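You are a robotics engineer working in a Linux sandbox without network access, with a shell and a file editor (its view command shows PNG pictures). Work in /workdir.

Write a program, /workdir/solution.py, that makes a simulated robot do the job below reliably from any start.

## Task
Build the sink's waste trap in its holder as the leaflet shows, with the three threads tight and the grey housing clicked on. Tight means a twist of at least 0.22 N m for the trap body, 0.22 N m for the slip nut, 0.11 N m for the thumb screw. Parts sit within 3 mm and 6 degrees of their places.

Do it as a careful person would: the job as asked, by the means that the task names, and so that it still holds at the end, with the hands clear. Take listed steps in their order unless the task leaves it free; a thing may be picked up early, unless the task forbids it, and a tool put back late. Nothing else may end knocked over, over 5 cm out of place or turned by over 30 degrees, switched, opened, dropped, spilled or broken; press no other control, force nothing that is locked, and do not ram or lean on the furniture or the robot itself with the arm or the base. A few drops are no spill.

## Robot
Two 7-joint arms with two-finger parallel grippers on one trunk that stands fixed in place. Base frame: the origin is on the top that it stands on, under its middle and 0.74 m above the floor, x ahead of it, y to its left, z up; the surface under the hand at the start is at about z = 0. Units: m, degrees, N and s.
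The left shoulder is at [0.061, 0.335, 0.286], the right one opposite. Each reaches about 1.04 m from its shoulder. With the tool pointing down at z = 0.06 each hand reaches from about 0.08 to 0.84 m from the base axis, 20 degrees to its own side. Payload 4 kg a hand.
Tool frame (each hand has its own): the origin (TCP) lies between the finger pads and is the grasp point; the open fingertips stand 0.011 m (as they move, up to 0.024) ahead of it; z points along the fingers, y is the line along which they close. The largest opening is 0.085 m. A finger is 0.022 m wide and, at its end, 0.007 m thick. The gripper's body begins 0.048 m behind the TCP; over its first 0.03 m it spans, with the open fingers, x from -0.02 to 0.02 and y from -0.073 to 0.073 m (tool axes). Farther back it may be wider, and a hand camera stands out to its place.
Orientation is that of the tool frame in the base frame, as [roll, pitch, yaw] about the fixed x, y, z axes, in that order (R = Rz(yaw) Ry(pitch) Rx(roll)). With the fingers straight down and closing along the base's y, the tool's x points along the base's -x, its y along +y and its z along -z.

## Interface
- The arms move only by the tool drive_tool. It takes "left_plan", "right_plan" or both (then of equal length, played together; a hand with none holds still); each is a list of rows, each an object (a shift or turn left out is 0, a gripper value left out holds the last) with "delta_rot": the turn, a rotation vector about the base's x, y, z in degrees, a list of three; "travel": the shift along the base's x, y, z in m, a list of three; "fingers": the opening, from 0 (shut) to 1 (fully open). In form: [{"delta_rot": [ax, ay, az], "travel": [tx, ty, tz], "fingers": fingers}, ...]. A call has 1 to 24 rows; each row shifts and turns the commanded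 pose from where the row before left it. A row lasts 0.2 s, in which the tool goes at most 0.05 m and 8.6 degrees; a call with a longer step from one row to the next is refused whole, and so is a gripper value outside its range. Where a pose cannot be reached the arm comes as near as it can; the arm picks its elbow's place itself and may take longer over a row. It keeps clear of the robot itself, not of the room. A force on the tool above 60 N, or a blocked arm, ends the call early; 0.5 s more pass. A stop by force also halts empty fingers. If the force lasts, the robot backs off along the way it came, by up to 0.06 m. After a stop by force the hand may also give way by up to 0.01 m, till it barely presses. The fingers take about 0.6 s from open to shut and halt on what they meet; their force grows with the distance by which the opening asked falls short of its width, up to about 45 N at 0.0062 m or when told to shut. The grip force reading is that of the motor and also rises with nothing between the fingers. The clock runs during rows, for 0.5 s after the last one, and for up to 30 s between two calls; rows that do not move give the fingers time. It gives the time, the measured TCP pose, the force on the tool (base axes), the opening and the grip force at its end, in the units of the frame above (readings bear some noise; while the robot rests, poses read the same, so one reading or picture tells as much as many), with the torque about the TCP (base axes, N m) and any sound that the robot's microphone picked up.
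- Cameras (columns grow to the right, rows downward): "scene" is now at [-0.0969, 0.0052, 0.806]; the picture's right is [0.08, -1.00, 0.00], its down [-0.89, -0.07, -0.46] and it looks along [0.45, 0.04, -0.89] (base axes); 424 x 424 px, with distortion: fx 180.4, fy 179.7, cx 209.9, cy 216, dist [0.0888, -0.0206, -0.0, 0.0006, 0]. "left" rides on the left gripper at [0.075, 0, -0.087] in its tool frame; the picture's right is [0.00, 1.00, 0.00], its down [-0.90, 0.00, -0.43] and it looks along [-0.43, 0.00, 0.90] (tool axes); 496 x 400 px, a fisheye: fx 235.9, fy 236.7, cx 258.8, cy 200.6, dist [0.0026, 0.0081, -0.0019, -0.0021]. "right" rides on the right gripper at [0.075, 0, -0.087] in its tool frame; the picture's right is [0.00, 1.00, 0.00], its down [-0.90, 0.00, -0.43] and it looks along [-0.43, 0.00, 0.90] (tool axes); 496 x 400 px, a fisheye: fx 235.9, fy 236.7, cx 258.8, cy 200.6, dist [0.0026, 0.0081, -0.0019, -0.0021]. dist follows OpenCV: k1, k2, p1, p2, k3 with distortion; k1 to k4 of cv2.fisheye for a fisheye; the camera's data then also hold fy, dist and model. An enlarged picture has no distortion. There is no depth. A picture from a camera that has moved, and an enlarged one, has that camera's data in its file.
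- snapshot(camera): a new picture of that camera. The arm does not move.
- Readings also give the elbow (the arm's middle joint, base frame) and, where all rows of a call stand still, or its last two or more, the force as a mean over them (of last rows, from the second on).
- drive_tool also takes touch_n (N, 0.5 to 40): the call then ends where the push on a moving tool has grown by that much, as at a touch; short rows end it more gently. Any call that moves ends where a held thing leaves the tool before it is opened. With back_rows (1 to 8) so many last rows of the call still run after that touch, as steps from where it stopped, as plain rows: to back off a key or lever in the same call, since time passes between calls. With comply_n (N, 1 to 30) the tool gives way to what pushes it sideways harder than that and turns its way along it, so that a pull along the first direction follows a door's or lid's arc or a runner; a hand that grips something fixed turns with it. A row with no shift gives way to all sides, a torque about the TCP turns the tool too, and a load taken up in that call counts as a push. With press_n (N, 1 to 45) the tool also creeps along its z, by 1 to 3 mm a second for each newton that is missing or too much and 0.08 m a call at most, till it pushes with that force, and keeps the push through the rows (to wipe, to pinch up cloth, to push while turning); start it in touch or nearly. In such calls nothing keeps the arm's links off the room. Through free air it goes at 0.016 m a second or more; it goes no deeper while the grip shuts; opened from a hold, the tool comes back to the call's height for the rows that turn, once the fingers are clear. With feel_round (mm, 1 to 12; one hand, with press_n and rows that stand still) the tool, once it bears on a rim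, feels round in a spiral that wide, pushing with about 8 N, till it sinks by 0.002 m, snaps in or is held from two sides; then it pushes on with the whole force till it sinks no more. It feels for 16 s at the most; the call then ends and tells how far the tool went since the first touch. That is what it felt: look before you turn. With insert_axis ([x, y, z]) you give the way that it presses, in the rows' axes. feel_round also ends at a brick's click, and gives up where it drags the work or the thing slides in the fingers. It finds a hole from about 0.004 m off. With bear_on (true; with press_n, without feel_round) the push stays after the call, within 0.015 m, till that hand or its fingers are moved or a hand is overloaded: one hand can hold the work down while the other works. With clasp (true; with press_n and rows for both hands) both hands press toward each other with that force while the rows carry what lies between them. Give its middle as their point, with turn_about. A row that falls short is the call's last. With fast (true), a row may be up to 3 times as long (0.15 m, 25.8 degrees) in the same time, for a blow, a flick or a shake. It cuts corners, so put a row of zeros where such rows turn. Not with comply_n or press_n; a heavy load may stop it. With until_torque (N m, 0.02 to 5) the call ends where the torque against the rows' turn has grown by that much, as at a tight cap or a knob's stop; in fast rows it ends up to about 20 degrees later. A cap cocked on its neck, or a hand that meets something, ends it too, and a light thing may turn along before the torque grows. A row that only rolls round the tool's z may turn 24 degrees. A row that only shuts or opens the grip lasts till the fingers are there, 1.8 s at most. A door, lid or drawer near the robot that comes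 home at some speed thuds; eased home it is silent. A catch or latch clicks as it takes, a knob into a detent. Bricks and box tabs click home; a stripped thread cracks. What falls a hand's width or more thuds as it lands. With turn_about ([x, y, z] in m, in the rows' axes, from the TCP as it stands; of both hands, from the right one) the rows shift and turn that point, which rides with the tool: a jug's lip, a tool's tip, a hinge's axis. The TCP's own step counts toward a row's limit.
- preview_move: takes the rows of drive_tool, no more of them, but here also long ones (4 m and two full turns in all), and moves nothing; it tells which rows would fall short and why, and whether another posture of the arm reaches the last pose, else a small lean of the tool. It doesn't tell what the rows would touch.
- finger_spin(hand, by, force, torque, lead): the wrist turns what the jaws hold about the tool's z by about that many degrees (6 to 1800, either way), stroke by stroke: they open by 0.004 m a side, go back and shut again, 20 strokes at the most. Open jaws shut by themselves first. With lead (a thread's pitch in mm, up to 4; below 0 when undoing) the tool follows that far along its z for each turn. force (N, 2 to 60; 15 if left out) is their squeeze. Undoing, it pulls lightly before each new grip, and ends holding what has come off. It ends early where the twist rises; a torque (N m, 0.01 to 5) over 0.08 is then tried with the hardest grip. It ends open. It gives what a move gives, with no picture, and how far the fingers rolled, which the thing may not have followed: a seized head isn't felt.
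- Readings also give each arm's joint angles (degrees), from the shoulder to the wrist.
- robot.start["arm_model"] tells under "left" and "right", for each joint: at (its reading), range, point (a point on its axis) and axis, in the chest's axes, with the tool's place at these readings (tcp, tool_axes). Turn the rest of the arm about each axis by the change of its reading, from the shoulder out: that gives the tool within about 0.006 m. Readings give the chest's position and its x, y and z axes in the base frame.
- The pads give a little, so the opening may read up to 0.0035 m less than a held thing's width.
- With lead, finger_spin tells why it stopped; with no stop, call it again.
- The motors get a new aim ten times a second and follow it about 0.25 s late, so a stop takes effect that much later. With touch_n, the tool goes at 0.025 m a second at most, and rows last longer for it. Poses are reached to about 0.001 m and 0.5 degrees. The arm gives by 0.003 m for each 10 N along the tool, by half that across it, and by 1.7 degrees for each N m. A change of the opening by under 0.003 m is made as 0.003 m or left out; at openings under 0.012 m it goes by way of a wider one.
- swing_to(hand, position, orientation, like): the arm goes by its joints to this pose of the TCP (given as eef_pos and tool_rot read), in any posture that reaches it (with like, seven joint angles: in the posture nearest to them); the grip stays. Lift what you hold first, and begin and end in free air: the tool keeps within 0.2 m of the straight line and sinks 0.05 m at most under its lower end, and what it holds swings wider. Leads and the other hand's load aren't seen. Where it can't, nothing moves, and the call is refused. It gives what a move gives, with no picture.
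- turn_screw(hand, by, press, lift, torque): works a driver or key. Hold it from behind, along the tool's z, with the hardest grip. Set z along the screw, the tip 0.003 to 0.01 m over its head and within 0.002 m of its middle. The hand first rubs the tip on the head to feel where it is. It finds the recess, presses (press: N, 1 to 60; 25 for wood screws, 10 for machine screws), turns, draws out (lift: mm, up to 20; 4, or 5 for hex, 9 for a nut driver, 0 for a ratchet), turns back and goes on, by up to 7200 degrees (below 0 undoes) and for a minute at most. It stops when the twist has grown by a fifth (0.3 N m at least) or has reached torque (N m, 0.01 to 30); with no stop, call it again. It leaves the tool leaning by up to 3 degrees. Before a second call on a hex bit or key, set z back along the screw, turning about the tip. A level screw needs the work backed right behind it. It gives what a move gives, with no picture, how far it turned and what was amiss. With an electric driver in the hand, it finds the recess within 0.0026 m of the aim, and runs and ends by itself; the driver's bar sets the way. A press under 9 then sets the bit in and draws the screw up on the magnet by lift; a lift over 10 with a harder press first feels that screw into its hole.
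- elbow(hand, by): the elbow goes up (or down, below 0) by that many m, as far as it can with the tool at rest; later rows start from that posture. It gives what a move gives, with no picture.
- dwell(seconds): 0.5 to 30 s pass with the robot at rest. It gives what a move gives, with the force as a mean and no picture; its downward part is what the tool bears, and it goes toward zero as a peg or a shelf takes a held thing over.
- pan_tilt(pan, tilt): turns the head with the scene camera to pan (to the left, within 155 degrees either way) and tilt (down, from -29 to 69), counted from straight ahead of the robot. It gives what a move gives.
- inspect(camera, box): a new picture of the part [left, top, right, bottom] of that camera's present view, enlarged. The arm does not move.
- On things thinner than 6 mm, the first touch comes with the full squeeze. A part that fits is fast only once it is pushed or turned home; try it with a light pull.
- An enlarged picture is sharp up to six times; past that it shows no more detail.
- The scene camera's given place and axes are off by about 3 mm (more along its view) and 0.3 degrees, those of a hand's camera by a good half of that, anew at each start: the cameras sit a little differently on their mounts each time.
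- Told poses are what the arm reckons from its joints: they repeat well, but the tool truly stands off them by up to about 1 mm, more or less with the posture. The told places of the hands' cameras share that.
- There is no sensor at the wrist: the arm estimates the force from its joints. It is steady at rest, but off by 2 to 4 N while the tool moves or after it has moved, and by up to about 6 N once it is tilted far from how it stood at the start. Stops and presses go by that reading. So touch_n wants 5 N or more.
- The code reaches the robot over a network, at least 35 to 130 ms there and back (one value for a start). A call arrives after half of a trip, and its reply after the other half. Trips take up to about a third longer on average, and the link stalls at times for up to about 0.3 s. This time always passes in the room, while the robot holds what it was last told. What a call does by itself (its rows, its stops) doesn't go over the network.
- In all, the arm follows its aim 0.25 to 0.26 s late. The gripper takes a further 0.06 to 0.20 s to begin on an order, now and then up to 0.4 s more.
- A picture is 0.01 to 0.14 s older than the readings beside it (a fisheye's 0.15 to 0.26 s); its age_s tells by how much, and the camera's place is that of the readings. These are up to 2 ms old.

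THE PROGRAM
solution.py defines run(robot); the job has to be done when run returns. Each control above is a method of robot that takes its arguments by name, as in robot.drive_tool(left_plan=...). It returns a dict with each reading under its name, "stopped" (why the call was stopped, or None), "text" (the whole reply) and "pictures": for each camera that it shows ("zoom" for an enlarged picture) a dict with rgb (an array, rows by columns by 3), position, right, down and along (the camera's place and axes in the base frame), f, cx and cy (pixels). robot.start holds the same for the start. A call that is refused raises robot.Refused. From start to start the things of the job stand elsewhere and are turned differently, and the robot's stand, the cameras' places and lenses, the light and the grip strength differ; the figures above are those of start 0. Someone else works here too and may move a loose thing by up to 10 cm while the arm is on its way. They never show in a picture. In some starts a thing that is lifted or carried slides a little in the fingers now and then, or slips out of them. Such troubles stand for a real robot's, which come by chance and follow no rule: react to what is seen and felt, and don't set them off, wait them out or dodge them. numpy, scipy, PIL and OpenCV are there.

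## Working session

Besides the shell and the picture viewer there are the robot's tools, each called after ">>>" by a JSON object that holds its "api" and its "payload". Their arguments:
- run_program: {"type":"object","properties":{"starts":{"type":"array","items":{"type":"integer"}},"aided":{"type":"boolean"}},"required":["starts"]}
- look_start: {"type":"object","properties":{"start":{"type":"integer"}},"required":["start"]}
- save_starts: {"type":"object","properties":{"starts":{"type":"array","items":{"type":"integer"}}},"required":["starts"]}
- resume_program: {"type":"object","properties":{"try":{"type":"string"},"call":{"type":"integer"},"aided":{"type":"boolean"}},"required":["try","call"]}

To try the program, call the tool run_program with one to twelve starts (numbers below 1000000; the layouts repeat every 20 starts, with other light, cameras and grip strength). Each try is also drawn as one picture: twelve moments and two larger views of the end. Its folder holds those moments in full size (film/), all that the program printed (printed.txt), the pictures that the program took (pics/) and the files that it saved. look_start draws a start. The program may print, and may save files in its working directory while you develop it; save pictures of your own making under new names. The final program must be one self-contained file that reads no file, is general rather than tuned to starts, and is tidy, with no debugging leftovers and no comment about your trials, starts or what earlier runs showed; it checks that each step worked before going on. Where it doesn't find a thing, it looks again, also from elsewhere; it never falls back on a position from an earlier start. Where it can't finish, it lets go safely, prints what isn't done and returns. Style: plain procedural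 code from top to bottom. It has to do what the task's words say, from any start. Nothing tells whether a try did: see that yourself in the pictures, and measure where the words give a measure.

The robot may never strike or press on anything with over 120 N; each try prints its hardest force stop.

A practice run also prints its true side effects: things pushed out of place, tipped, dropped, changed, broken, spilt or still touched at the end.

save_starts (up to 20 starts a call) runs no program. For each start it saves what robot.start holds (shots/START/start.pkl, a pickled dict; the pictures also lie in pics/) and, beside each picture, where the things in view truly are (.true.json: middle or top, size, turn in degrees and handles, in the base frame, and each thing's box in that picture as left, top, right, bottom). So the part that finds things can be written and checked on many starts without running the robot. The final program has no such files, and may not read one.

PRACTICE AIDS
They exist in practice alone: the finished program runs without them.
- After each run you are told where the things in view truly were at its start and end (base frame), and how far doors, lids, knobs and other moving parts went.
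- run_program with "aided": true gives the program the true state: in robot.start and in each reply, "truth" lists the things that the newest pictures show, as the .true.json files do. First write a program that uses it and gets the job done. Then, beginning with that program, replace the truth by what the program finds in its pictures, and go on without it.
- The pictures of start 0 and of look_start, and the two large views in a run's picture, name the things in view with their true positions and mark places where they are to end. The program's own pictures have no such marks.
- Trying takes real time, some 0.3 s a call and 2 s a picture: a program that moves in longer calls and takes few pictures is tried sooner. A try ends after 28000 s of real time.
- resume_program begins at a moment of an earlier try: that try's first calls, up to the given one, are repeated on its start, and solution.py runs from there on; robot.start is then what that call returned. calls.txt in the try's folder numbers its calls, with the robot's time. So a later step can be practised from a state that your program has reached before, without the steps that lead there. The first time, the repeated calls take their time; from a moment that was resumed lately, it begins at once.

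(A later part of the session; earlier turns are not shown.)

```bash
cd /workdir/dev; ls; wc -l p*.py; cat inject.txt until.txt resume.txt; cat build.sh sb.sh lg.sh
```

```text
aid.py
bak
build.sh
c1.py
c2.py
c3.py
core.py
dbg.py
e1.py
e10.py
e11.py
e13.py
e14.py
e15.py
e16.py
e17.py
e18.py
e19.py
e2.py
e20.py
e21.py
e22.py
e23.py
e24.py
e25.py
e26.py
e27.py
e28.py
e3.py
e4.py
e5.py
e6.py
e7.py
e8.py
e9.py
ed.py
ex.py
ey.py
f1.py
g1.py
g2.py
g3.py
g4.py
grid.py
inject.txt
k0.py
lg.sh
lib.py
lib0.py
log.py
mont.py
mount0_left.npy
mount0_right.npy
p1.py
p2.py
p3.py
p4.py
p5.py
p6.py
p7.py
q1.py
resume.txt
s1.py
s2.py
s3.py
s4.py
s5.py
s6.py
sb.sh
t1.py
t2.py
t3.py
t4.py
t5.py
t6.py
u1.py
u2.py
u3.py
u4.py
u5.py
until.txt
w1.py
w2.py
w3.py
   322 p1.py
   282 p2.py
   134 p3.py
   426 p4.py
   389 p5.py
   503 p6.py
   407 p7.py
  2463 total
7 cup body nut housing strainer
none
/workdir/runs/061_start64
#!/bin/bash
# build.sh [extra files...]
cd /workdir/dev; cat p[0-9].py "$@" > ../solution.py; cat p[0-9].py dbg.py > core.py; python3 -m py_compile ../solution.py
#!/bin/bash
grep -E '^ *[0-9]+ +[0-9.]+ (> install|  !! install|end;)' $(ls -d /workdir/runs/$1 2>/dev/null || ls -d /workdir/runs/$1*)/log.txt | sed 's/  */ /g; s/ \[[0-9., -]*\]$//; s/> install /@/; s/!! install: /!!/' | cut -c1-70 | awk '{$2=""; printf "%s;", $0} END {print ""}' | sed 's/  */ /g; s/ @/@/g'
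#!/bin/bash
# lg.sh run from to [all]   -> log lines between call numbers
f=$(ls -d /workdir/runs/$1 2>/dev/null || ls -d /workdir/runs/$1*)/log.txt
awk -v a=$2 -v b=$3 '($1+0>=a && $1+0<=b) || $1 !~ /^[0-9]+$/' $f | if [ -z "$4" ]; then grep -v '^ *[0-9]* *[0-9.]* *\. \|^ *[0-9]* *[0-9.]* *fit [a-z]* .*XXX' ; else cat; fi | sed 's/  */ /g; s/colour \(\[[^]]\{0,40\}\).*/col \1/' | sed "s/ col \[.*//; s/ \[[0-9.]*, [0-9., -]*\]*$//; s/stopped in row \([0-9]*\) ([a-z ]*): /r\1 /" | cut -c1-${W:-190}
```

```bash
cd /workdir/dev; cat p6*.py
```

```text
# ---------------------------------------------------------------- looking closely

# The share of a thing's edges that a close-up must show for it to count as seen.
LEAST_FIT = {'holder': 0.6, 'block': 0.4, 'cup': 0.5, 'seal': 0.62, 'tube': 0.52, 'body': 0.42, 'pipe': 0.56,
             'washer': 0.65, 'nut': 0.5, 'housing': 0.6, 'gasket': 0.62, 'strainer': 0.62, 'screw': 0.48}
CLOSE_HEIGHTS = (0.24, 0.3, 0.38, 0.45)


def good_fit(name, quality):
    return quality > LEAST_FIT[name] - 0.015 * job['setbacks']


def close_up(hand, *things, margin=8 * MM):
    """An enlarged picture of these (name, pose) things from a hand camera."""
    balls = np.vstack([part_balls(name, pose) for name, pose in things])
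    view = enlarge(hand, (balls[:, None, :3] + around(0, 5 * MM + margin)).reshape(-1, 3))
    view['tones'] = tones(cv2.GaussianBlur(view['rgb'], (0, 0), 1.0)) - job['lens'][hand]['table']
    view['boxes'] = finger_boxes(hand)
    return view


def close_up_from_aside(hand, *things, margin):
    """The same picture from a hand's width to one side, if there is room; the hand then comes back."""
    here = tool_of(hand)
    for side in (0.06, -0.06):
        aside = shifted(here, side * here[:3, 1] + 0.01 * Z)
        room, _ = posture(hand, [here, aside], tool_balls(hand), obstacles(), joints_of(hand))
        if room > 8 * MM and not move(hand, aside, 0.015, rest=3):
            view = close_up(hand, *things, margin=margin)
            move(hand, here, 0.015, rest=3)
            return [view]
    return []


def neighbours(name, pose):
    """The other things that may hide some of a part."""
    held = [(grip['name'], tool_of(hand) @ grip['held']) for hand, grip in job['load'].items()]
    return [(n, p) for n, p in [*job['poses'].items(), *held]
            if n not in (name, 'holder') and norm((middle_of(n, p) - middle_of(name, pose))[:2]) < 0.09]


def best_fit(views, name, starts, shifts, freedoms, others=(), possible=lambda pose: True):
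    """Searches from these poses over these shifts and refines; gives the share that matched and the pose."""
    def refined(start, slack):
        quality, pose = refine(views, name, start, freedoms(name, start), others, slack)
        return quality if possible(pose) and has_colour(views[0], name, pose, others) else 0.0, pose

    rough = sorted((best_shift(views, name, start, shifts, others) for start in starts), key=first)
    best = max((refined(pose, slack) for _, pose in rough[-4 - len(starts) // 5:] for slack in (1.5, 0.6)), key=first)
    for change in np.vstack([step * np.array(freedoms(name, best[1])) for step in (2, -2)]):
        best = max(best, refined(nudged(best[1], change, middle_of(name, best[1])), 0.8), key=first)
    return best


def all_freedoms(name, pose):
    return slides(X, Y, Z) + tilts(*pose[:3, :2 + (name in YAWS)].T)


def buried(name, pose, others):
    """Whether a part in this pose would lie in the table or in other things."""
    corners = SOLIDS[name][0]['corners']
    profile = np.vstack([line_points(a, b, 3 * MM)[0] for a, b in zip(corners, np.roll(corners, -1, 0))])
    points = apply(pose, np.vstack([ring_points(radius, height, 16)[0] for radius, height in profile]))
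    inside = within_things(points, [*others, ('holder', job['poses']['holder'])]).mean()
    return points[:, 2].min() < -2.5 * MM or inside > (0.2 if name in RINGS else 0.07)


def in_plain_sight(view, name, pose, others):
    return len(visible_edges(view, name, pose, others)[0]) > 0.5 * len(visible_edges(view, name, pose)[0])


def has_colour(view, name, pose, others=()):
    """Whether a ring shows its colour at this pose; the other parts shine too much for such a test."""
    if name not in RINGS:
        return True
    points = apply(pose, skin_points(view, name, pose))
    points = points[unhidden(points, view['pose'][:3, 3], others, view['boxes'])]
    return len(points) > 3 and sample(likeness(view, COLOURS[name]), project(view, points)).mean() > 0.08


def stands_out(view, name, pose):
    """Whether a part shows its colour within its outline and not around it."""
    mask, here = likeness(view, COLOURS[name]), np.zeros((1, 3))
    return colour_match(view, name, pose, here)[0] - share_around(view, mask, name, pose, here)[0] > 0.42


def marks_match(view, name, pose):
    """How plainly the view shows the marks of a lying tube's upper end."""
    points, ways = map(np.vstack, zip(*[line_points(a, b, MM) for a, b in END_MARKS[name]]))
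    products = gradients(view, 0.3 * pixels_per_mm(view, pose[:3, 3]))
    strength = np.array([edge_strength(products, *edge_normals(view, pose, points + slip * MM * Z, ways))
                         for slip in np.arange(-2, 2.1, 0.5)])
    return (strength / (strength + 5)).mean(1).max()


def right_way_round(view, name, pose):
    if name not in END_MARKS or attitude_of(pose) != 90:
        return pose
    twin = nudged(pose, np.r_[0, 0, 0, 180 * Z], middle_of(name, pose))
    return max(pose, twin, key=lambda option: marks_match(view, name, option))


def accept(view, name, quality, pose, expected):
    """Takes a fit as the thing's place if it is good enough; if not, the place where it was expected is in doubt."""
    if name == 'screw' and stands_out(view, name, pose):
        # The screw mirrors the table, so its edges may be faint.
        quality += 0.15
    if not good_fit(name, quality):
        job['doubts'].append((name, expected))
        raise Setback(f'the {name} is not where it was seen')
    job['poses'][name] = pose
    job['unproven'].discard(name)
    return pose


def possible_rest(views, name, others):
    """A test of whether a loose part can lie in a given pose and be seen there."""
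    return lambda pose: not buried(name, pose, others) and any(in_plain_sight(v, name, pose, others) for v in views)


def look_at(hand, name):
    """Measures a loose thing from near by; if it is not where it was, its place is forgotten."""
    pose = job['poses'].pop(name)
    middle = job['last_seen'][name] = middle_of(name, pose)
    spins = (-20, -10, 0, 10, 20) if name in YAWS or attitude_of(pose) == 90 else (0,)
    starts = [nudged(pose, np.r_[0, 0, 0, spin * Z], middle) for spin in spins]
    view, others = close_up(hand, (name, pose), margin=0.016), neighbours(name, pose)
    fit = best_fit([view], name, starts, lattice(X, Y, 0.014, 1.4 * MM), resting_freedoms, others)
    if name in job['handled'] and not good_fit(name, fit[0]):
        # What has been dropped may lean otherwise than it seemed to.
        shifts, possible = lattice(X, Y, 8 * MM, 1.4 * MM), possible_rest([view], name, others)
        quality, free = best_fit([view], name, starts, shifts, all_freedoms, others, possible)
        fit = quality - 0.04, free
    return accept(view, name, *fit, middle)


def fallen_fit(views, name, spot, floors, others):
    """The pose of a part that rests on one of these floors near a spot, or leans on something there."""
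    def fit(starts, shifts, freedoms=all_freedoms):
        return best_fit(views, name, starts, shifts, freedoms, others, possible_rest(views, name, others))

    resting = [shifted(attitude, [*spot[:2], floor]) for attitude in attitudes(name) for floor in floors]
    best = fit(resting, lattice(X, Y, 0.026, 1.4 * MM))
    for _ in range(3):
        if name in job['handled'] and best[0] < LEAST_FIT[name] + 0.15:
            changes = job['chance'].normal([0, 0, 3 * MM, 0, 0, 0], [0, 0, 6 * MM, 9, 9, 9], (30, 6))
            starts = [nudged(best[1], change, middle_of(name, best[1])) for change in changes]
            best = max(best, fit(starts, lattice(X, Y, 8 * MM, MM)), key=first)
    return best


def study(name, pose, floors=(0,)):
    """Looks from two sides at what may be a thing in about this pose, to tell whether it is that and how it lies."""
    middle, views = middle_of(name, pose), []
    with suppress(Setback):
        for back in (0, 0.08):
            hand = look_from_above(middle, np.array(CLOSE_HEIGHTS) + floors[0], back)
            views += [close_up(hand, (name, pose), margin=0.028)] if hand else []
    if views:
        job['poses'].pop(name, None)
        quality, pose = fallen_fit(views, name, middle, floors, neighbours(name, pose))
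        with suppress(Setback):
            accept(views[0], name, quality, right_way_round(views[0], name, pose), middle)


def follow_up(name, view):
    """Studies what a top view shows of a missing thing: the find in it, or else its best faint likenesses."""
    if name == 'holder':
        return
    if name in job['poses']:
        study(name, job['poses'][name])
    if view and name in missing():
        for score, _, pose in sorted(sightings(view, name, anywhere=True), key=first, reverse=True)[:2]:
            if score > 0.3 and name in missing():
                study(name, pose)


def search(name):
    """Looks for a thing where it was last seen, with the head, among what was taken for others, then elsewhere."""
    if name in job['last_seen']:
        follow_up(name, look_down(job['last_seen'][name]))
    if name in missing():
        follow_up(name, survey())
    if name not in RINGS:
        study_trap(name)
    for spot in LOOKOUTS[:2]:
        if name in missing():
            follow_up(name, look_down(spot))
    for suspect in sorted(job['unproven'] - {'holder', *RINGS}):
        if name in missing() and name not in RINGS and suspect in job['poses']:
            place = middle_of(suspect, job['poses'][suspect])
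            study(suspect, job['poses'][suspect])
            if suspect in missing():
                follow_up(name, look_down(place))
    for spot in LOOKOUTS[2:]:
        if name in missing():
            follow_up(name, look_down(spot))


def left_at_trap(name):
    return name in STEPS and name in job['last_seen'] and near_axis(job['last_seen'][name], 0.06)


def study_trap(name):
    """Looks whether a part that was lost at the trap lies on it askew."""
    if name in missing() and left_at_trap(name):
        meets = step_of(name)['meets']
        study(name, on_axis(meets), meets - np.array([0, 0.01, 0.02]))


def look_where_left(name):
    """Looks whether a lost part is on the trap or in the block, if it was last seen there."""
    place = job['last_seen'][name]
    if left_at_trap(name):
        with suppress(Setback):
            look_in_trap(stand_over_trap(name), name)
        if name in RINGS:
            study_trap(name)
    elif name == 'screw' and 'block' in job['poses'] and norm((place - job['poses']['block'][:3, 3])[:2]) < 0.04:
        hand = look_from_above(place, CLOSE_HEIGHTS)
        if hand:
            job['poses'][name] = frame(job['poses']['block'][:3, 3] + SCREW_IN_BLOCK * Z)
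            look_at(hand, name)


def locate(name):
    if name not in missing():
        return
    if name in job['last_seen']:
        with suppress(Setback):
            look_where_left(name)
    if name in missing():
        search(name)
    if name in missing():
        job['doubts'].clear()
        job['handled'].add(name)
        raise Setback(f'the {name} is nowhere to be seen')
    job['clutter'] = clutter_in(job['overview'])


def fit_held(view, grip):
    """Measures how a part sits in the fingers, where it may have slid or turned."""
    name, tool = grip['name'], tool_of(grip['hand'])
    pose, (x, y, z) = tool @ grip['held'], tool[:3, :3].T
    freedoms = all_freedoms(name, pose)
    shifts, turns = lattice(x, z, 0.014, 1.2 * MM), [tip * y for tip in (0, -7, 7, -15, 15, -25, 25)]
    if name in RINGS:
        shifts = lattice(x, y, 3 * MM, 0.75 * MM)
        turns = [droop * x + tip * y for droop in range(-32, 33, 8) for tip in (-10, 0, 10)]
    elif name == 'screw' and angle_between(pose[:3, 3] - view['pose'][:3, 3], -pose[:3, 2]) < 20:
        # Seen end-on, the small head tells neither its tilt nor its distance.
        freedoms, shifts, turns = slides(X, Y), lattice(X, Y, 8 * MM, 1.2 * MM), turns[:1]
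    pads = apply(tool, (tip_reach(grip['width']) - (2 if name in RINGS else 8) * MM) * Z)
    starts = [nudged(pose, np.r_[0, 0, 0, twist], pads) for twist in turns]
    near = max((refine([view], name, pose, freedoms, (), slack) for slack in (1.5, 0.6)), key=first)
    far = best_fit([view], name, starts, shifts, lambda *_: freedoms)
    quality, pose = far if far[0] > near[0] + 0.03 else near
    if not good_fit(name, quality + 0.04):
        raise Setback(f'the {name} cannot be made out in the fingers')
    grip['held'] = inverse(tool) @ pose
    return pose


def solve_mount(seen):
    """The camera's offset on its mount and the holder's place that agree best with these views of it."""
    rows, values = [np.eye(8)[:6] / np.array([2.5 * MM] * 3 + [0.005] * 3)[:, None]], [np.zeros(6)]
    for told, point in seen:
        axes, ray = told[:3, :3], unit(told[:3, :3] @ point)
        weight = (np.eye(3) - 0.75 * np.outer(ray, ray)) / (0.2 * MM)
        rows.append(weight @ np.c_[axes, axes @ np.cross(np.eye(3), point).T, -X, -Y])
        values.append(weight @ (height_of('holder') * Z - apply(told, point)))
    best = np.linalg.lstsq(np.vstack(rows), np.concatenate(values), rcond=None)[0]
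    return frame(best[:3], turn(np.degrees(best[3:6]))), best[6:]


def calibrate(hand):
    """Finds how a hand's camera really sits, by looking at the holder from several sides."""
    holder, seen = job['poses']['holder'], []
    for yaw, height in ((-120, 0.17), (-120, 0.08), (0, 0.08), (0, 0.17), (120, 0.17), (120, 0.08)):
        tools = [frame(holder[:3, 3] + (height + lift) * Z, downward(yaw + spin))
                 for lift in (0, 0.04) for spin in (0, 30, -30)]
        if visit([hand], tools):
            view = close_up(hand, ('holder', frame(holder[:3, 3])), margin=0)
            starts = [holder @ frame(axes=about_z(spin)) for spin in (-6, 0, 6)]
            quality, pose = best_fit([view], 'holder', starts, lattice(X, Y, 0.014, 1.4 * MM),
                                     lambda *_: slides(X, Y, Z) + tilts(Z), neighbours('holder', holder))
            if good_fit('holder', quality):
                seen.append((view['told'], apply(inverse(view['pose']) @ pose, height_of('holder') * Z)))
                holder = frame(pose[:3, 3] * [1, 1, 0], pose[:3, :3])
    if len(seen) < 3:
        raise Setback('the holder cannot be made out from near by')
    job['mount'][hand], place = solve_mount(seen)
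    return frame([*place, 0], holder[:3, :3])


def get_bearings():
    """Finds everything, then measures the holder with both hands and corrects the head's view by it."""
    locate('holder')
    for spot in LOOKOUTS[:2]:
        if missing():
            look_down(spot)
    holders = [calibrate(hand) for hand in HANDS]
    shift = np.mean(holders, 0)[:3, 3] - job['poses']['holder'][:3, 3]
    eye = job['overview']['pose']
    for name, pose in job['poses'].items():
        if judged(job['overview'], name, pose)[0] > 0.56:
            job['poses'][name] = shifted(pose, shift)
    job['poses']['holder'] = frame(np.mean(holders, 0)[:3, 3], about_z(wrap(heading(holders[0][:3, 0]), 60)))
    job['mount']['scene'] = frame(shift @ job['head_axes'])
    job['overview'].update(pose=shifted(eye, shift), table=job['overview']['table'] + shift)
    job['clutter'] = job['bystanders'] = clutter_in(job['overview'])


# ---------------------------------------------------------------- taking and putting down

def creep(hand, pose, touch=8, step=5 * MM):
    """Goes slowly to a pose; gives how far short of it a touch stopped the hand."""
    stopped = move(hand, pose, step, touch_n=touch)
    if hand in job['load'] and not holding(hand):
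        raise Setback(f"the {job['load'][hand]['name']} has slipped out")
    return norm(pose[:3, 3] - tool_of(hand)[:3, 3]) if stopped else 0.0


def holding(hand):
    width = job['load'][hand]['width']
    return max(width - 5 * MM, 1.5 * MM) < width_of(hand) < width + 6 * MM


def reach_in(hand, tool):
    """Brings open fingers down around a part."""
    if creep(hand, backed(tool, 5 * MM), touch=10):
        raise Setback('something is in the way of the fingers')
    settle(hand, backed(tool, 4 * MM), 0.5 * MM)
    if creep(hand, tool, touch=7, step=2 * MM) > 2.5 * MM:
        raise Setback('something is under the fingertips')


def squeeze(grip):
    set_fingers(grip['hand'], max(grip['width'] - 0.01, 0))


def prepare_fingers(hand, width):
    """Sets the empty fingers, after rising clear of whatever lies between or beside them."""
    if gap_to_posts(placed(tool_of(hand), gripper_balls(width)), obstacles()) < 5 * MM:
        creep(hand, backed(tool_of(hand), 0.06), touch=15)
    set_fingers(hand, width)


def approach(grip):
    """Takes the open hand to a part, measures the part, and gives the tool's pose for the grip."""
    hand, name = grip['hand'], grip['name']
    planned = job['poses'][name] @ inverse(grip['held'])
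    prepare_fingers(hand, opening_for(grip['width']))
    travel(hand, grip['joints'], backed(planned))
    pose = look_in_trap(hand, name) if in_trap(name) and job['poses'][name][2, 2] > 0.99 else look_at(hand, name)
    if attitude_of(pose) == 90:
        return pose @ inverse(grip['held'])
    options = [tool for tool, _ in grips_on(name, pose, heading(-planned[2, [2, 0]]))]
    return min(options, key=lambda tool: norm(tool[:3, :3] - planned[:3, :3]))


def pick_up(grip):
    hand, name = grip['hand'], grip['name']
    tool = approach(grip)
    job['handled'].add(name)
    reach_in(hand, tool)
    squeeze(grip)
    tool, pose = tool_of(hand), job['poses'].pop(name)
    if name in RINGS and attitude_of(pose) == 0:
        # The pinch levels the ring and draws it up against the outer finger.
        middle = apply(tool, tip_reach(grip['width']) * Z + (width_of(hand) / 2 - radius_of(name) - 0.3 * MM) * Y)
        pose = frame([*middle[:2], max(wall_point(name, pose, tool[:3, :3])[2], middle[2] - 2 * MM)])
    job['load'][hand] = dict(grip, held=inverse(tool) @ pose)
    if not holding(hand):
        raise Setback(f'the fingers did not get hold of the {name}')
    lift_clear(hand)
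    if not holding(hand):
        raise Setback(f'the {name} has slipped out')


def lift_clear(hand):
    """Lifts a held part out of whatever it may be in, and goes on along the way that the hand came."""
    grip = job['load'][hand]
    balls = part_balls(grip['name'], tool_of(hand) @ grip['held'])
    posts = obstacles()[len(fixed_posts()):]
    below = np.hypot(*(posts[:, :2] - balls[:, :2].mean(0)).T) < posts[:, 2] + 0.005
    rise = max(posts[below, 4].max(initial=0) + 6 * MM - (balls[:, 2] - balls[:, 3]).min(), 0)
    away = backed(tool_of(hand), max(0.02, 0.06 - rise))
    if move(hand, shifted(tool_of(hand), rise * Z), 0.008) or move(hand, shifted(away, rise * Z), 0.012, rest=2):
        raise Setback(f"the {grip['name']} could not be lifted")


def let_go(hand, rise=APPROACH):
    """Opens the fingers and backs off; the part is taken to stay where it was held."""
    grip = job['load'].pop(hand)
    pose = job['poses'][grip['name']] = tool_of(hand) @ grip['held']
    job['last_seen'][grip['name']] = pose[:3, 3]
    set_fingers(hand, opening_for(grip['width']))
    move(hand, backed(tool_of(hand), rise), 0.012, rest=3)


def stood_upright(pose, place):
    return frame(place, aligning(pose[:3, 2], Z) @ pose[:3, :3])


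def laid_down(name, pose, axis, middle):
    return on_table(name, aligning(pose[:3, 2], axis) @ pose[:3, :3], middle * [1, 1, 0])


def put_down(hand):
    """Puts a held part on a free spot of the table, or the screw in its block."""
    grip = job['load'][hand]
    name = grip['name']
    if name == 'screw':
        locate('block')
    room, target, joints = plan_put_down(grip, tool_of(hand)[:3, 3] * [1, 1, 0])
    if room < 1.5 * MM:
        raise Setback(f'there is no room to put the {name} down')
    in_block = name == 'screw' and attitude_of(target) == 0
    travel(hand, joints, shifted(target, (0.05 if in_block else 0.04) * Z) @ inverse(grip['held']))
    if in_block:
        target = frame(look_at(hand, 'block')[:3, 3] + SCREW_IN_BLOCK * Z, target[:3, :3])
    pose = fit_held(close_up(hand, (name, tool_of(hand) @ grip['held']), margin=0.014), grip)
    if attitude_of(target) == 0:
        target = stood_upright(pose, target[:3, 3])
    else:
        target = laid_down(name, pose, target[:3, 2], middle_of(name, target))
    tool = target @ inverse(grip['held'])
    settle(hand, shifted(tool, (0.02 if in_block else 0.012) * Z), step=0.008)
    short = creep(hand, shifted(tool, -3 * MM * Z), touch=6, step=2 * MM)
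    if in_block and short > 8 * MM:
        feel_for_hole(hand)
        short = creep(hand, shifted(tool_of(hand), (tool[2, 3] - tool_of(hand)[2, 3] - 3 * MM) * Z), 6, 2 * MM)
    if short > (13 if attitude_of(target) else 8) * MM:
        raise Setback(f'something is in the way under the {name}')
    let_go(hand)
    pose = job['poses'][name]
    if attitude_of(target) == 0:
        job['poses'][name] = stood_upright(pose, [*pose[:2, 3], target[2, 3]])
    else:
        axis = -Z if attitude_of(target) == 180 else pose[:3, 2] * [1, 1, 0]
        job['poses'][name] = laid_down(name, pose, axis, middle_of(name, pose))
    if attitude_of(target) == 90:
        study(name, job['poses'][name])
    else:
        look_at(hand, name)


def feel_for_hole(hand):
    drive(hand, [{}] * 3, press_n=8, feel_round=4, insert_axis=[0, 0, -1])


def regrip(name):
    """Takes a part and puts it down in a better way; if it is boxed in, a neighbour is moved instead."""
    place = job['poses'][name][:3, 3]
    loose = {name, *(n for n in ORDER if n in job['poses'] and n not in RINGS and not in_trap(n))}
    for distance, candidate in sorted((norm(job['poses'][n][:3, 3] - place), n) for n in loose):
        grip = plan_regrip(candidate, obstacles(candidate)) if distance < 0.15 else None
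        if grip:
            pick_up(grip)
            return put_down(grip['hand'])
    study(name, job['poses'][name])
    trim_clutter(place)
    raise Setback(f'no hand can get at the {name}')


def fetch(name):
    """Gets a part into a hand, upright and held from above; gives the grip."""
    for _ in range(5):
        for hand, grip in list(job['load'].items()):
            if grip['name'] == name and lean_of(grip['held']) < 28:
                return grip
            put_down(hand)
        locate(name)
        grips = direct_grips(name, job['poses'][name], obstacles(name, *(job['built'] if in_trap(name) else ())))
        if grips:
            pick_up(grips[0])
        else:
            regrip(name)
    raise Setback(f'the {name} could not be taken from above')


def withdraw():
    """After a setback, takes the hands out of the work; a part that is still held stays in its hand."""
    for hand in sorted(HANDS, key=lambda h: h == job['steadying']):
        tool = tool_of(hand)
        try:
            if hand in job['load'] and not holding(hand):
                grip = job['load'].pop(hand)
                job['last_seen'][grip['name']] = (tool @ grip['held'])[:3, 3]
                set_fingers(hand, opening_for(grip['width']))
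            if hand in job['load']:
                if gap_to_posts(placed(tool, tool_balls(hand)), obstacles()) < 0.01 or tool[2, 3] < 0.1:
                    lift_clear(hand)
            elif hand == job['steadying']:
                release_housing()
            elif tool[2, 3] < 0.3:
                set_fingers(hand, min(width_of(hand) + 0.008 * (job['now'][hand + '_gripper_force'] > 5), 0.085))
                creep(hand, backed(tool, 0.06), touch=15)
        except Setback as trouble:
            print(f'While backing off: {trouble}.')
```

```bash
cd /workdir/dev; cat p7.py
```

```text
# ---------------------------------------------------------------- building

# Heights of each part's lower end above the table, in mm: where it first meets the trap, where it
# may be let go, the highest at which it counts as put in, and its seat; then the part that guides it.
STEPS = {'cup': (23, 18, 14, 12, 'holder'), 'seal': (74, 74.5, 68, 57.3, 'cup'),
         'tube': (74, 41, 39.5, 37, 'cup'), 'body': (74, 69.5, 69.5, 61, 'cup'),
         'pipe': (143, 101, 99.5, 97, 'body'), 'washer': (193, 193.5, 185, 143, 'pipe'),
         'nut': (193, 150, 149.5, 129, 'pipe'), 'housing': (193, 179, 178.5, 175, 'pipe'),
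         'gasket': (221, 221.5, 220.5, 217.4, 'housing'), 'strainer': (222, 219, 215, 213, 'housing'),
         'screw': (216, 209, 208, 200, 'strainer')}
# Pitch in mm, and the twist to tighten to in N m: about twice the least that counts as tight.
THREADS = {'body': (2, 0.45), 'nut': (2, 0.42), 'screw': (1, 0.2)}
# The height of the dip tube's lower end when it hangs in the cup the wrong way up.
LUGS_UPSIDE_DOWN = 0.055
# How a ring may hang on a rim by one side: its tilt, how far it sags in mm, and its offset in radii.
HANGING = (16, 7.5, 0.05), (26, 6.5, 0.08), (19, 4.5, 0.16), (30, 6, 0.24)
# The turn about the holder at which the body is set on, so that its outlet ends in line with the holder.
BODY_YAW = -71.5
ATTEMPTS = 8


def step_of(name):
    *heights, guide = STEPS[name]
    return dict(zip(('meets', 'release', 'put', 'seat'), np.array(heights) * MM), guide=guide)


def on_axis(height, axes=np.eye(3)):
    return frame(job['poses']['holder'][:3, 3] + height * Z, axes)


def near_axis(place, within):
    return 'holder' in job['poses'] and norm((place - job['poses']['holder'][:3, 3])[:2]) < within


def in_trap(name):
    return name in STEPS and name in job['poses'] and near_axis(job['poses'][name][:3, 3], 0.012)


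def put_in(name):
    pose = job['poses'].get(name)
    return in_trap(name) and high_side(name, pose) < step_of(name)['put'] and (name in RINGS or pose[2, 2] > 0.99)


def poses_in_trap(name):
    """The poses that a part may have on the trap; a ring may also hang by one side."""
    step = step_of(name)
    centre = job['poses'][step['guide']][:3, 3] * [1, 1, 0]
    heights = np.arange(step['seat'] - 2 * MM, step['meets'] + 6 * MM, 3 * MM)
    if name == 'body':
        return [frame(centre + z * Z, about_z(yaw)) for z in heights[::2] for yaw in range(0, 360, 15)]
    poses = [frame(centre + z * Z) for z in heights]
    for tilt, sag, drift in HANGING if name in RINGS else ():
        for out, along, _ in (about_z(yaw).T for yaw in range(0, 360, 30)):
            place = centre + (step['meets'] - sag * MM) * Z + drift * radius_of(name) * out
            poses.append(frame(place, turn(along, tilt)))
    return poses


def trap_as_seen(views, guide):
    """The parts that are built in, moved to where these views show one of them."""
    pose, built = job['poses'][guide], [(n, job['poses'][n]) for n in job['built']]
    quality, seen = refine(views, guide, pose, slides(X, Y), [(n, p) for n, p in built if n != guide], 1.5)
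    shift = (seen - pose)[:3, 3] * (quality > 0.35 and near_axis(seen[:3, 3], 4 * MM))
    return [(n, shifted(p, shift)) for n, p in built]


def look_in_trap(hand, name):
    """Measures a part on the trap, at whatever height it sits; if it is not there, its place is forgotten."""
    def possible(pose):
        offset, tilt = pose[:3, 3] - seat[:3, 3], norm(pose[:2, 2])
        centred = norm(offset[:2]) < 3.5 * MM + 0.5 * radius_of(name) * tilt
        return centred and offset[2] > -3 * MM and not (tilt > 0.03 and buried(name, pose, others))

    step, starts = step_of(name), poses_in_trap(name)
    white_on_white = job['poses'].pop(name, None) is not None and name in ('body', 'nut')
    seat = frame([*job['poses'][step['guide']][:2, 3], step['seat']])
    job['last_seen'][name] = seat[:3, 3]
    shown = [(name, start) for start in starts[::3] + starts[-1:]]
    views, others = [close_up(hand, *shown, margin=5 * MM)], [(n, job['poses'][n]) for n in job['built']]
    if name in RINGS:
        # From one side alone, a ring that hangs aslant looks much like one that lies deeper.
        views += close_up_from_aside(hand, *shown, margin=5 * MM)
        others = trap_as_seen(views, step['guide'])
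    starts = [start for start in starts if has_colour(views[0], name, start, others)] or [seat]
    shifts = np.vstack([lattice(X, Y, 2.3 * MM, 0.75 * MM) + z * MM * Z for z in (-1, 0, 1)])
    level = [start for start in starts if start[2, 2] > 0.999] or [seat]
    freedoms = slides(X, Y, Z) + tilts(Z) * (name == 'body')
    fits = [best_fit(views, name, level, shifts, lambda *_: freedoms, others, possible)]
    if name in RINGS:
        fits.append(best_fit(views, name, starts, shifts, all_freedoms, others, possible))
    quality, pose = max(fits, key=first)
    if not good_fit(name, quality + 0.22 * white_on_white):
        raise Setback(f'the {name} is not to be seen on the trap')
    job['poses'][name] = pose
    return pose


def stand_over_trap(name, yaws=range(0, 360, 45)):
    """Takes an empty hand to where it can see this part on the trap."""
    top = step_of(name)['meets'] + height_of(name)
    tools = [on_axis(top + lift, downward(yaw)) for lift in (0.06, 0.1) for yaw in yaws]
    hand = visit(sorted(HANDS, key=lambda h: norm((tool_of(h) - tools[0])[:3, 3])), tools)
    if not hand:
        raise Setback('no hand can get over the trap')
    return hand


def line_up(grip):
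    """Brings a held part to just above the trap, by a picture that shows both."""
    hand, name = grip['hand'], grip['name']
    meets, put = step_of(name)['meets'], step_of(name)['put']
    guide = step_of(name)['guide']
    top = max(job['poses'][n][2, 3] + height_of(n) for n in ['holder', *job['built']])
    if name == 'body':
        yaws = heading(job['poses']['holder'][:3, 0]) + BODY_YAW + np.array(sorted(range(-150, 151, 30), key=abs))
    else:
        yaws = heading((tool_of(hand) @ grip['held'])[:3, 0]) + wrap(np.arange(0, 360, 30))
    low = meets if name in RINGS else put
    rise = top + 0.025 - low
    room, target, joints = put_down_option(grip, [on_axis(low, about_z(yaw)) for yaw in yaws],
                                           obstacles('holder', *job['built']), rise, 0.012)
    if room < 1.5 * MM:
        raise Setback('there is no room for the hand at the trap')
    travel(hand, joints, shifted(target, rise * Z) @ inverse(grip['held']))
    pose = fit_held(close_up(hand, (name, tool_of(hand) @ grip['held']), margin=0.014), grip)
    place = job['poses'][guide][:2, 3]
    for gap in (0.012, 0.012, 0.012):
        tool = stood_upright(pose, [*place, meets + gap]) @ inverse(grip['held'])
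        if creep(hand, shifted(tool, (tool_of(hand)[2, 3] - tool[2, 3]) * Z)) or creep(hand, tool):
            raise Setback(f'the {name} touched something on its way in')
        drive(hand, [{}] * 3)
        view = close_up(hand, (name, tool_of(hand) @ grip['held']), (guide, job['poses'][guide]), margin=3 * MM)
        before = grip['held']
        pose = fit_held(view, grip)
        others = [(name, pose), *[(n, job['poses'][n]) for n in job['built'] if n != guide]]
        quality, seen = refine([view], guide, job['poses'][guide], slides(X, Y), others, 1.5)
        if quality > 0.35 and near_axis(seen[:3, 3], 4 * MM):
            place = seen[:2, 3]
        if norm((before - grip['held'])[:3] * [0.03, 0.03, 0.03, 1]) < 2 * MM:
            break
    settle(hand, stood_upright(pose, [*place, meets + 4 * MM]) @ inverse(grip['held']), step=0.004)


def height_held(grip):
    return (tool_of(grip['hand']) @ grip['held'])[2, 3]


def lower(grip, height):
    """Lowers a held part straight down until it touches or is at this height."""
    hand = grip['hand']
    creep(hand, shifted(tool_of(hand), (height - height_held(grip)) * Z), touch=6, step=2 * MM)
    return height_held(grip)


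def find_hexagon(grip):
    """Turns the cup on the holder's rim under a light push until its foot drops in."""
    hand = grip['hand']
    way = -np.sign(joints_of(hand)[6]) * -SIDE[hand] or 1
    for _ in range(10):
        if height_held(grip) < step_of('cup')['meets'] - 2.2 * MM:
            return
        foot = (tool_of(hand) @ grip['held'])[:3, 3] - tool_of(hand)[:3, 3]
        drive(hand, [{'delta_rot': [0, 0, 1.4 * way]}] * 5, press_n=7, insert_axis=[0, 0, -1], turn_about=foot.tolist())


def set_in(grip):
    """Puts a held part on the trap, as far as it goes by itself, and lets go of it."""
    hand, name, step = grip['hand'], grip['name'], step_of(grip['name'])
    line_up(grip)
    if name in RINGS:
        tips = placed(tool_of(hand), gripper_balls(grip['width']))
        fall = min((tips[:, 2] - tips[:, 3]).min() - step['release'], height_held(grip) - step['meets'] + 2 * MM)
        creep(hand, shifted(tool_of(hand), -fall * Z), touch=6, step=MM)
    elif lower(grip, step['seat'] - 2 * MM) > step['release']:
        if name == 'tube' and abs(height_held(grip) - LUGS_UPSIDE_DOWN) < 3 * MM:
            grip['held'] = grip['held'] @ frame(height_of(name) * Z, about_y(180))
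            raise Setback('the tube is upside down')
        if name == 'cup':
            find_hexagon(grip)
        else:
            feel_for_hole(hand)
        if lower(grip, step['seat'] - 2 * MM) > step['release']:
            raise Setback(f'the {name} does not go in')
    let_go(hand, 0.05)
    look_in_trap(hand, name)


def caught_on_rim(name):
    return name in RINGS and in_trap(name) and not put_in(name) and near_axis(job['poses'][name][:3, 3], 4 * MM)


def press_down(name):
    """Pushes the side by which a ring has caught down past the rim, with the shut fingers."""
    def fingers_at(radius, height):
        tips = centre + (bore + radius) * out + (step['meets'] + height) * Z
        return frame(tips + tip_reach(0) * Z, tool_of(hand)[:3, :3])

    step, bore = step_of(name), SOLIDS[name][0]['corners'][:, 0].min()
    centre = job['poses'][step['guide']][:3, 3] * [1, 1, 0]
    out = unit(job['poses'][name][:3, 2] * [-1, -1, 0])
    hand = stand_over_trap(name, heading(out) + np.array([90, -90, 70, -70, 110, -110]))
    set_fingers(hand, 0)
    settle(hand, fingers_at(2 * MM, 0.012), 0.7 * MM, 0.012)
    if not creep(hand, fingers_at(2 * MM, 0.5 * MM), touch=8, step=2 * MM):
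        creep(hand, fingers_at(8 * MM, 0.5 * MM), touch=6, step=2 * MM)
        creep(hand, fingers_at(8 * MM, -5 * MM), touch=6, step=2 * MM)
    move(hand, shifted(tool_of(hand), 0.06 * Z), 0.012)
    set_fingers(hand, 0.07)
    look_in_trap(hand, name)


def free_caught_ring(name):
    for _ in range(2):
        if caught_on_rim(name):
            press_down(name)


def grip_in_trap(name, hands=HANDS):
    """Brings open fingers around a part on the trap, from straight above; gives the grip."""
    posts = obstacles(name, 'holder', *job['built'])
    grips = grip_options(name, job['poses'][name], (0,), posts, hands)
    if not grips:
        raise Setback(f'no hand can get at the {name} on the trap')
    near = [grip for grip in grips if norm(tool_of(grip['hand'])[:3, 3] - job['poses'][name][:3, 3]) < 0.25]
    grip = max(near or grips, key=lambda g: min(g['room'], 0.012) - 3e-5 * abs(g['joints'][6]))
    reach_in(grip['hand'], approach(grip))
    return grip


def hold_housing():
    """One hand takes the housing from the side, so that it does not turn with the screw."""
    options = []
    balls, posts = gripper_balls(0.068), obstacles(*ORDER[ORDER.index('pipe'):])
    for hand in HANDS:
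        for yaw in range(0, 360, 10):
            tool = pinch(job['poses']['housing'][:3, 3] + 5 * MM * Z, 0.04, downward(yaw, 89))
            outside = shifted(tool, -0.08 * tool[:3, 2])
            room, joints = posture(hand, [outside, tool], balls, posts)
            options.append((room - 0.005 * abs(tool[0, 2]), hand, joints, outside, tool))
    room, hand, joints, outside, tool = max(options, key=first)
    if room < 0:
        raise Setback('no hand can hold the housing')
    prepare_fingers(hand, 0.068)
    travel(hand, joints, outside)
    job['steadying'] = hand
    pose = job['poses']['housing']
    view = close_up(hand, ('housing', pose))
    quality, seen = refine([view], 'housing', pose, slides(X, Y), neighbours('housing', pose), 1.5)
    tool = shifted(tool, (seen - pose)[:3, 3] * (quality > 0.35))
    if creep(hand, tool, touch=10) > 3 * MM:
        raise Setback('something is in the way beside the housing')
    settle(hand, tool)
    set_fingers(hand, 0.03)
    if abs(width_of(hand) - 0.039) > 4 * MM:
        raise Setback('the fingers did not get hold of the housing')


def release_housing():
    hand = job['steadying']
    set_fingers(hand, 0.068)
    tool = tool_of(hand)
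    inside = 0.08 + (tool[:3, 3] - job['poses']['housing'][:3, 3]) @ tool[:3, 2]
    move(hand, shifted(tool, -max(inside, 0) * tool[:3, 2]), 0.012)
    job['steadying'] = None


def tighten(name):
    """Spins a threaded part down until the twist says that it is tight, and checks its height."""
    pitch, torque = THREADS[name]
    if name == 'screw':
        hold_housing()
    grip = grip_in_trap(name, [hand for hand in HANDS if hand != job['steadying']])
    hand, centre, tight = grip['hand'], tool_of(grip['hand'])[:2, 3], 0
    set_fingers(hand, grip['width'] - 5 * MM)
    if abs(width_of(hand) - grip['width']) > 3.5 * MM:
        del job['poses'][name]
        raise Setback(f'the fingers did not get hold of the {name}')
    lowest = tool_of(hand)[2, 3] - job['poses'][name][2, 3] + step_of(name)['seat']
    for _ in range(9):
        reply = act('finger_spin', hand=hand, by=720, force=20, torque=torque, lead=pitch)
        tool = tool_of(hand)
        if reply['stopped'] and 'torque asked' not in reply['stopped']:
            raise Setback(f"the {name} could not be turned: {reply['stopped']}")
        tight = tight + 1 if reply['stopped'] else 0
        if tight == 2:
            break
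        settle(hand, frame([*centre, max(tool[2, 3], lowest)], aligning(tool[:3, 2], -Z) @ tool[:3, :3]))
    set_fingers(hand, opening_for(grip['width']))
    move(hand, backed(tool_of(hand), 0.06), 0.012, rest=3)
    height = look_in_trap(hand, name)[2, 3]
    if job['steadying']:
        park(hand)
        release_housing()
    if tight < 2 or height > step_of(name)['seat'] + 2.5 * MM:
        raise Setback(f'the {name} is not tight yet')


def click_housing():
    """Pushes the housing down on the pipe with the shut fingers on its hub, until it is heard to click."""
    hand, heard = stand_over_trap('housing'), None
    hub = apply(look_in_trap(hand, 'housing'), SOLIDS['housing'][1]['corners'][:, 1].max() * Z)
    tool = frame(hub + tip_reach(0) * Z, tool_of(hand)[:3, :3])
    set_fingers(hand, 0)
    settle(hand, shifted(tool, 0.025 * Z), MM)
    if creep(hand, shifted(tool, -3 * MM * Z), touch=6, step=2 * MM) > 7 * MM:
        raise Setback('something is in the way over the housing')
    for push in (15, 22, 30, 38):
        heard = heard or drive(hand, [{}] * 6, press_n=push, insert_axis=[0, 0, -1]).get('heard')
    move(hand, shifted(tool, 0.07 * Z), 0.012)
    set_fingers(hand, 0.07)
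    height = look_in_trap(hand, 'housing')[2, 3]
    job['pushes'] += 1
    if height > step_of('housing')['seat'] + 2 * MM or not (heard or job['pushes'] > 1):
        raise Setback('the housing has not clicked on')


def clear_site(names):
    """Moves the loose parts that the growing trap would shut in."""
    for name in names:
        if name in job['poses'] and not job['load'] and name not in job['cleared'] and shut_in(name):
            regrip(name)
        job['cleared'].add(name)


def install(name):
    if name in ('cup', 'body'):
        clear_site(['body'] if name == 'cup' else ORDER[ORDER.index('pipe'):])
    if job['setbacks'] and name not in THREADS and in_trap(name):
        job['last_seen'][name] = job['poses'].pop(name)[:3, 3]
    locate(name)
    free_caught_ring(name)
    if not put_in(name):
        set_in(fetch(name))
        free_caught_ring(name)
    if not put_in(name):
        raise Setback(f'the {name} sits too high')
    if name in THREADS:
        tighten(name)
    elif name == 'housing':
        click_housing()
    if name in RINGS:
        job['poses'][name] = frame([*job['poses'][step_of(name)['guide']][:2, 3], step_of(name)['seat']])
    job['built'].append(name)


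def persist(step, *arguments):
    """Does a step, and after each setback backs off and tries again."""
    for attempt in range(ATTEMPTS):
        job['setbacks'] = attempt
        try:
            step(*arguments)
            return True
        except Setback as trouble:
            print(f'Setback: {trouble}.')
            withdraw()
    return False


def begin(robot):
    no_posts = np.zeros((0, 5))
    job.update(robot=robot, now=robot.start, mount={camera: np.eye(4) for camera in (*HANDS, 'scene')}, lens={},
               poses={}, last_seen={}, unproven=set(), doubts=[], clutter=no_posts, bystanders=no_posts, rail=no_posts,
               load={}, steadying=None, handled=set(), cleared=set(), built=[], pushes=0,
               setbacks=0, chance=np.random.default_rng(0))
    for hand in HANDS:
        lens = job['lens'][hand] = view_of(robot.start['pictures'][hand], hand)
        lens['on_tool'] = inverse(tool_of(hand)) @ lens['told']
        tone = tones(lens['rgb']).reshape(-1, 3)
        lens['table'] = np.median(tone[(tone[:, 1] > 0.03) & (tone[:, 2] > 0.12)], 0)


def clear_the_view():
    """Draws both hands back from over the work and swings them aside."""
    rows = [{'travel': [-0.03, 0, 0.03]}] * 3
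    act('drive_tool', left_plan=rows, right_plan=rows)
    for hand in HANDS:
        swing_along(hand, PARKED)


def leave_off():
    """Puts down what is still held and takes the hands aside."""
    for hand in list(job['load']):
        put_down(hand)
    for hand in HANDS:
        park(hand)


def set_down_here():
    """Lowers what is still held until it bears on something, and lets go of it there."""
    for hand in list(job['load']):
        tool = tool_of(hand)
        creep(hand, shifted(tool, -tool[2, 3] * Z), touch=6)
        let_go(hand)


def run(robot):
    begin(robot)
    if persist(clear_the_view) and persist(get_bearings):
        for name in ORDER:
            if not persist(install, name):
                break
    if not persist(leave_off):
        persist(set_down_here)
    left = [name for name in ORDER if name not in job['built']]
    print('Not done: ' + ', '.join(left) + '.' if left else 'The trap is built, tight and clicked on.')
```

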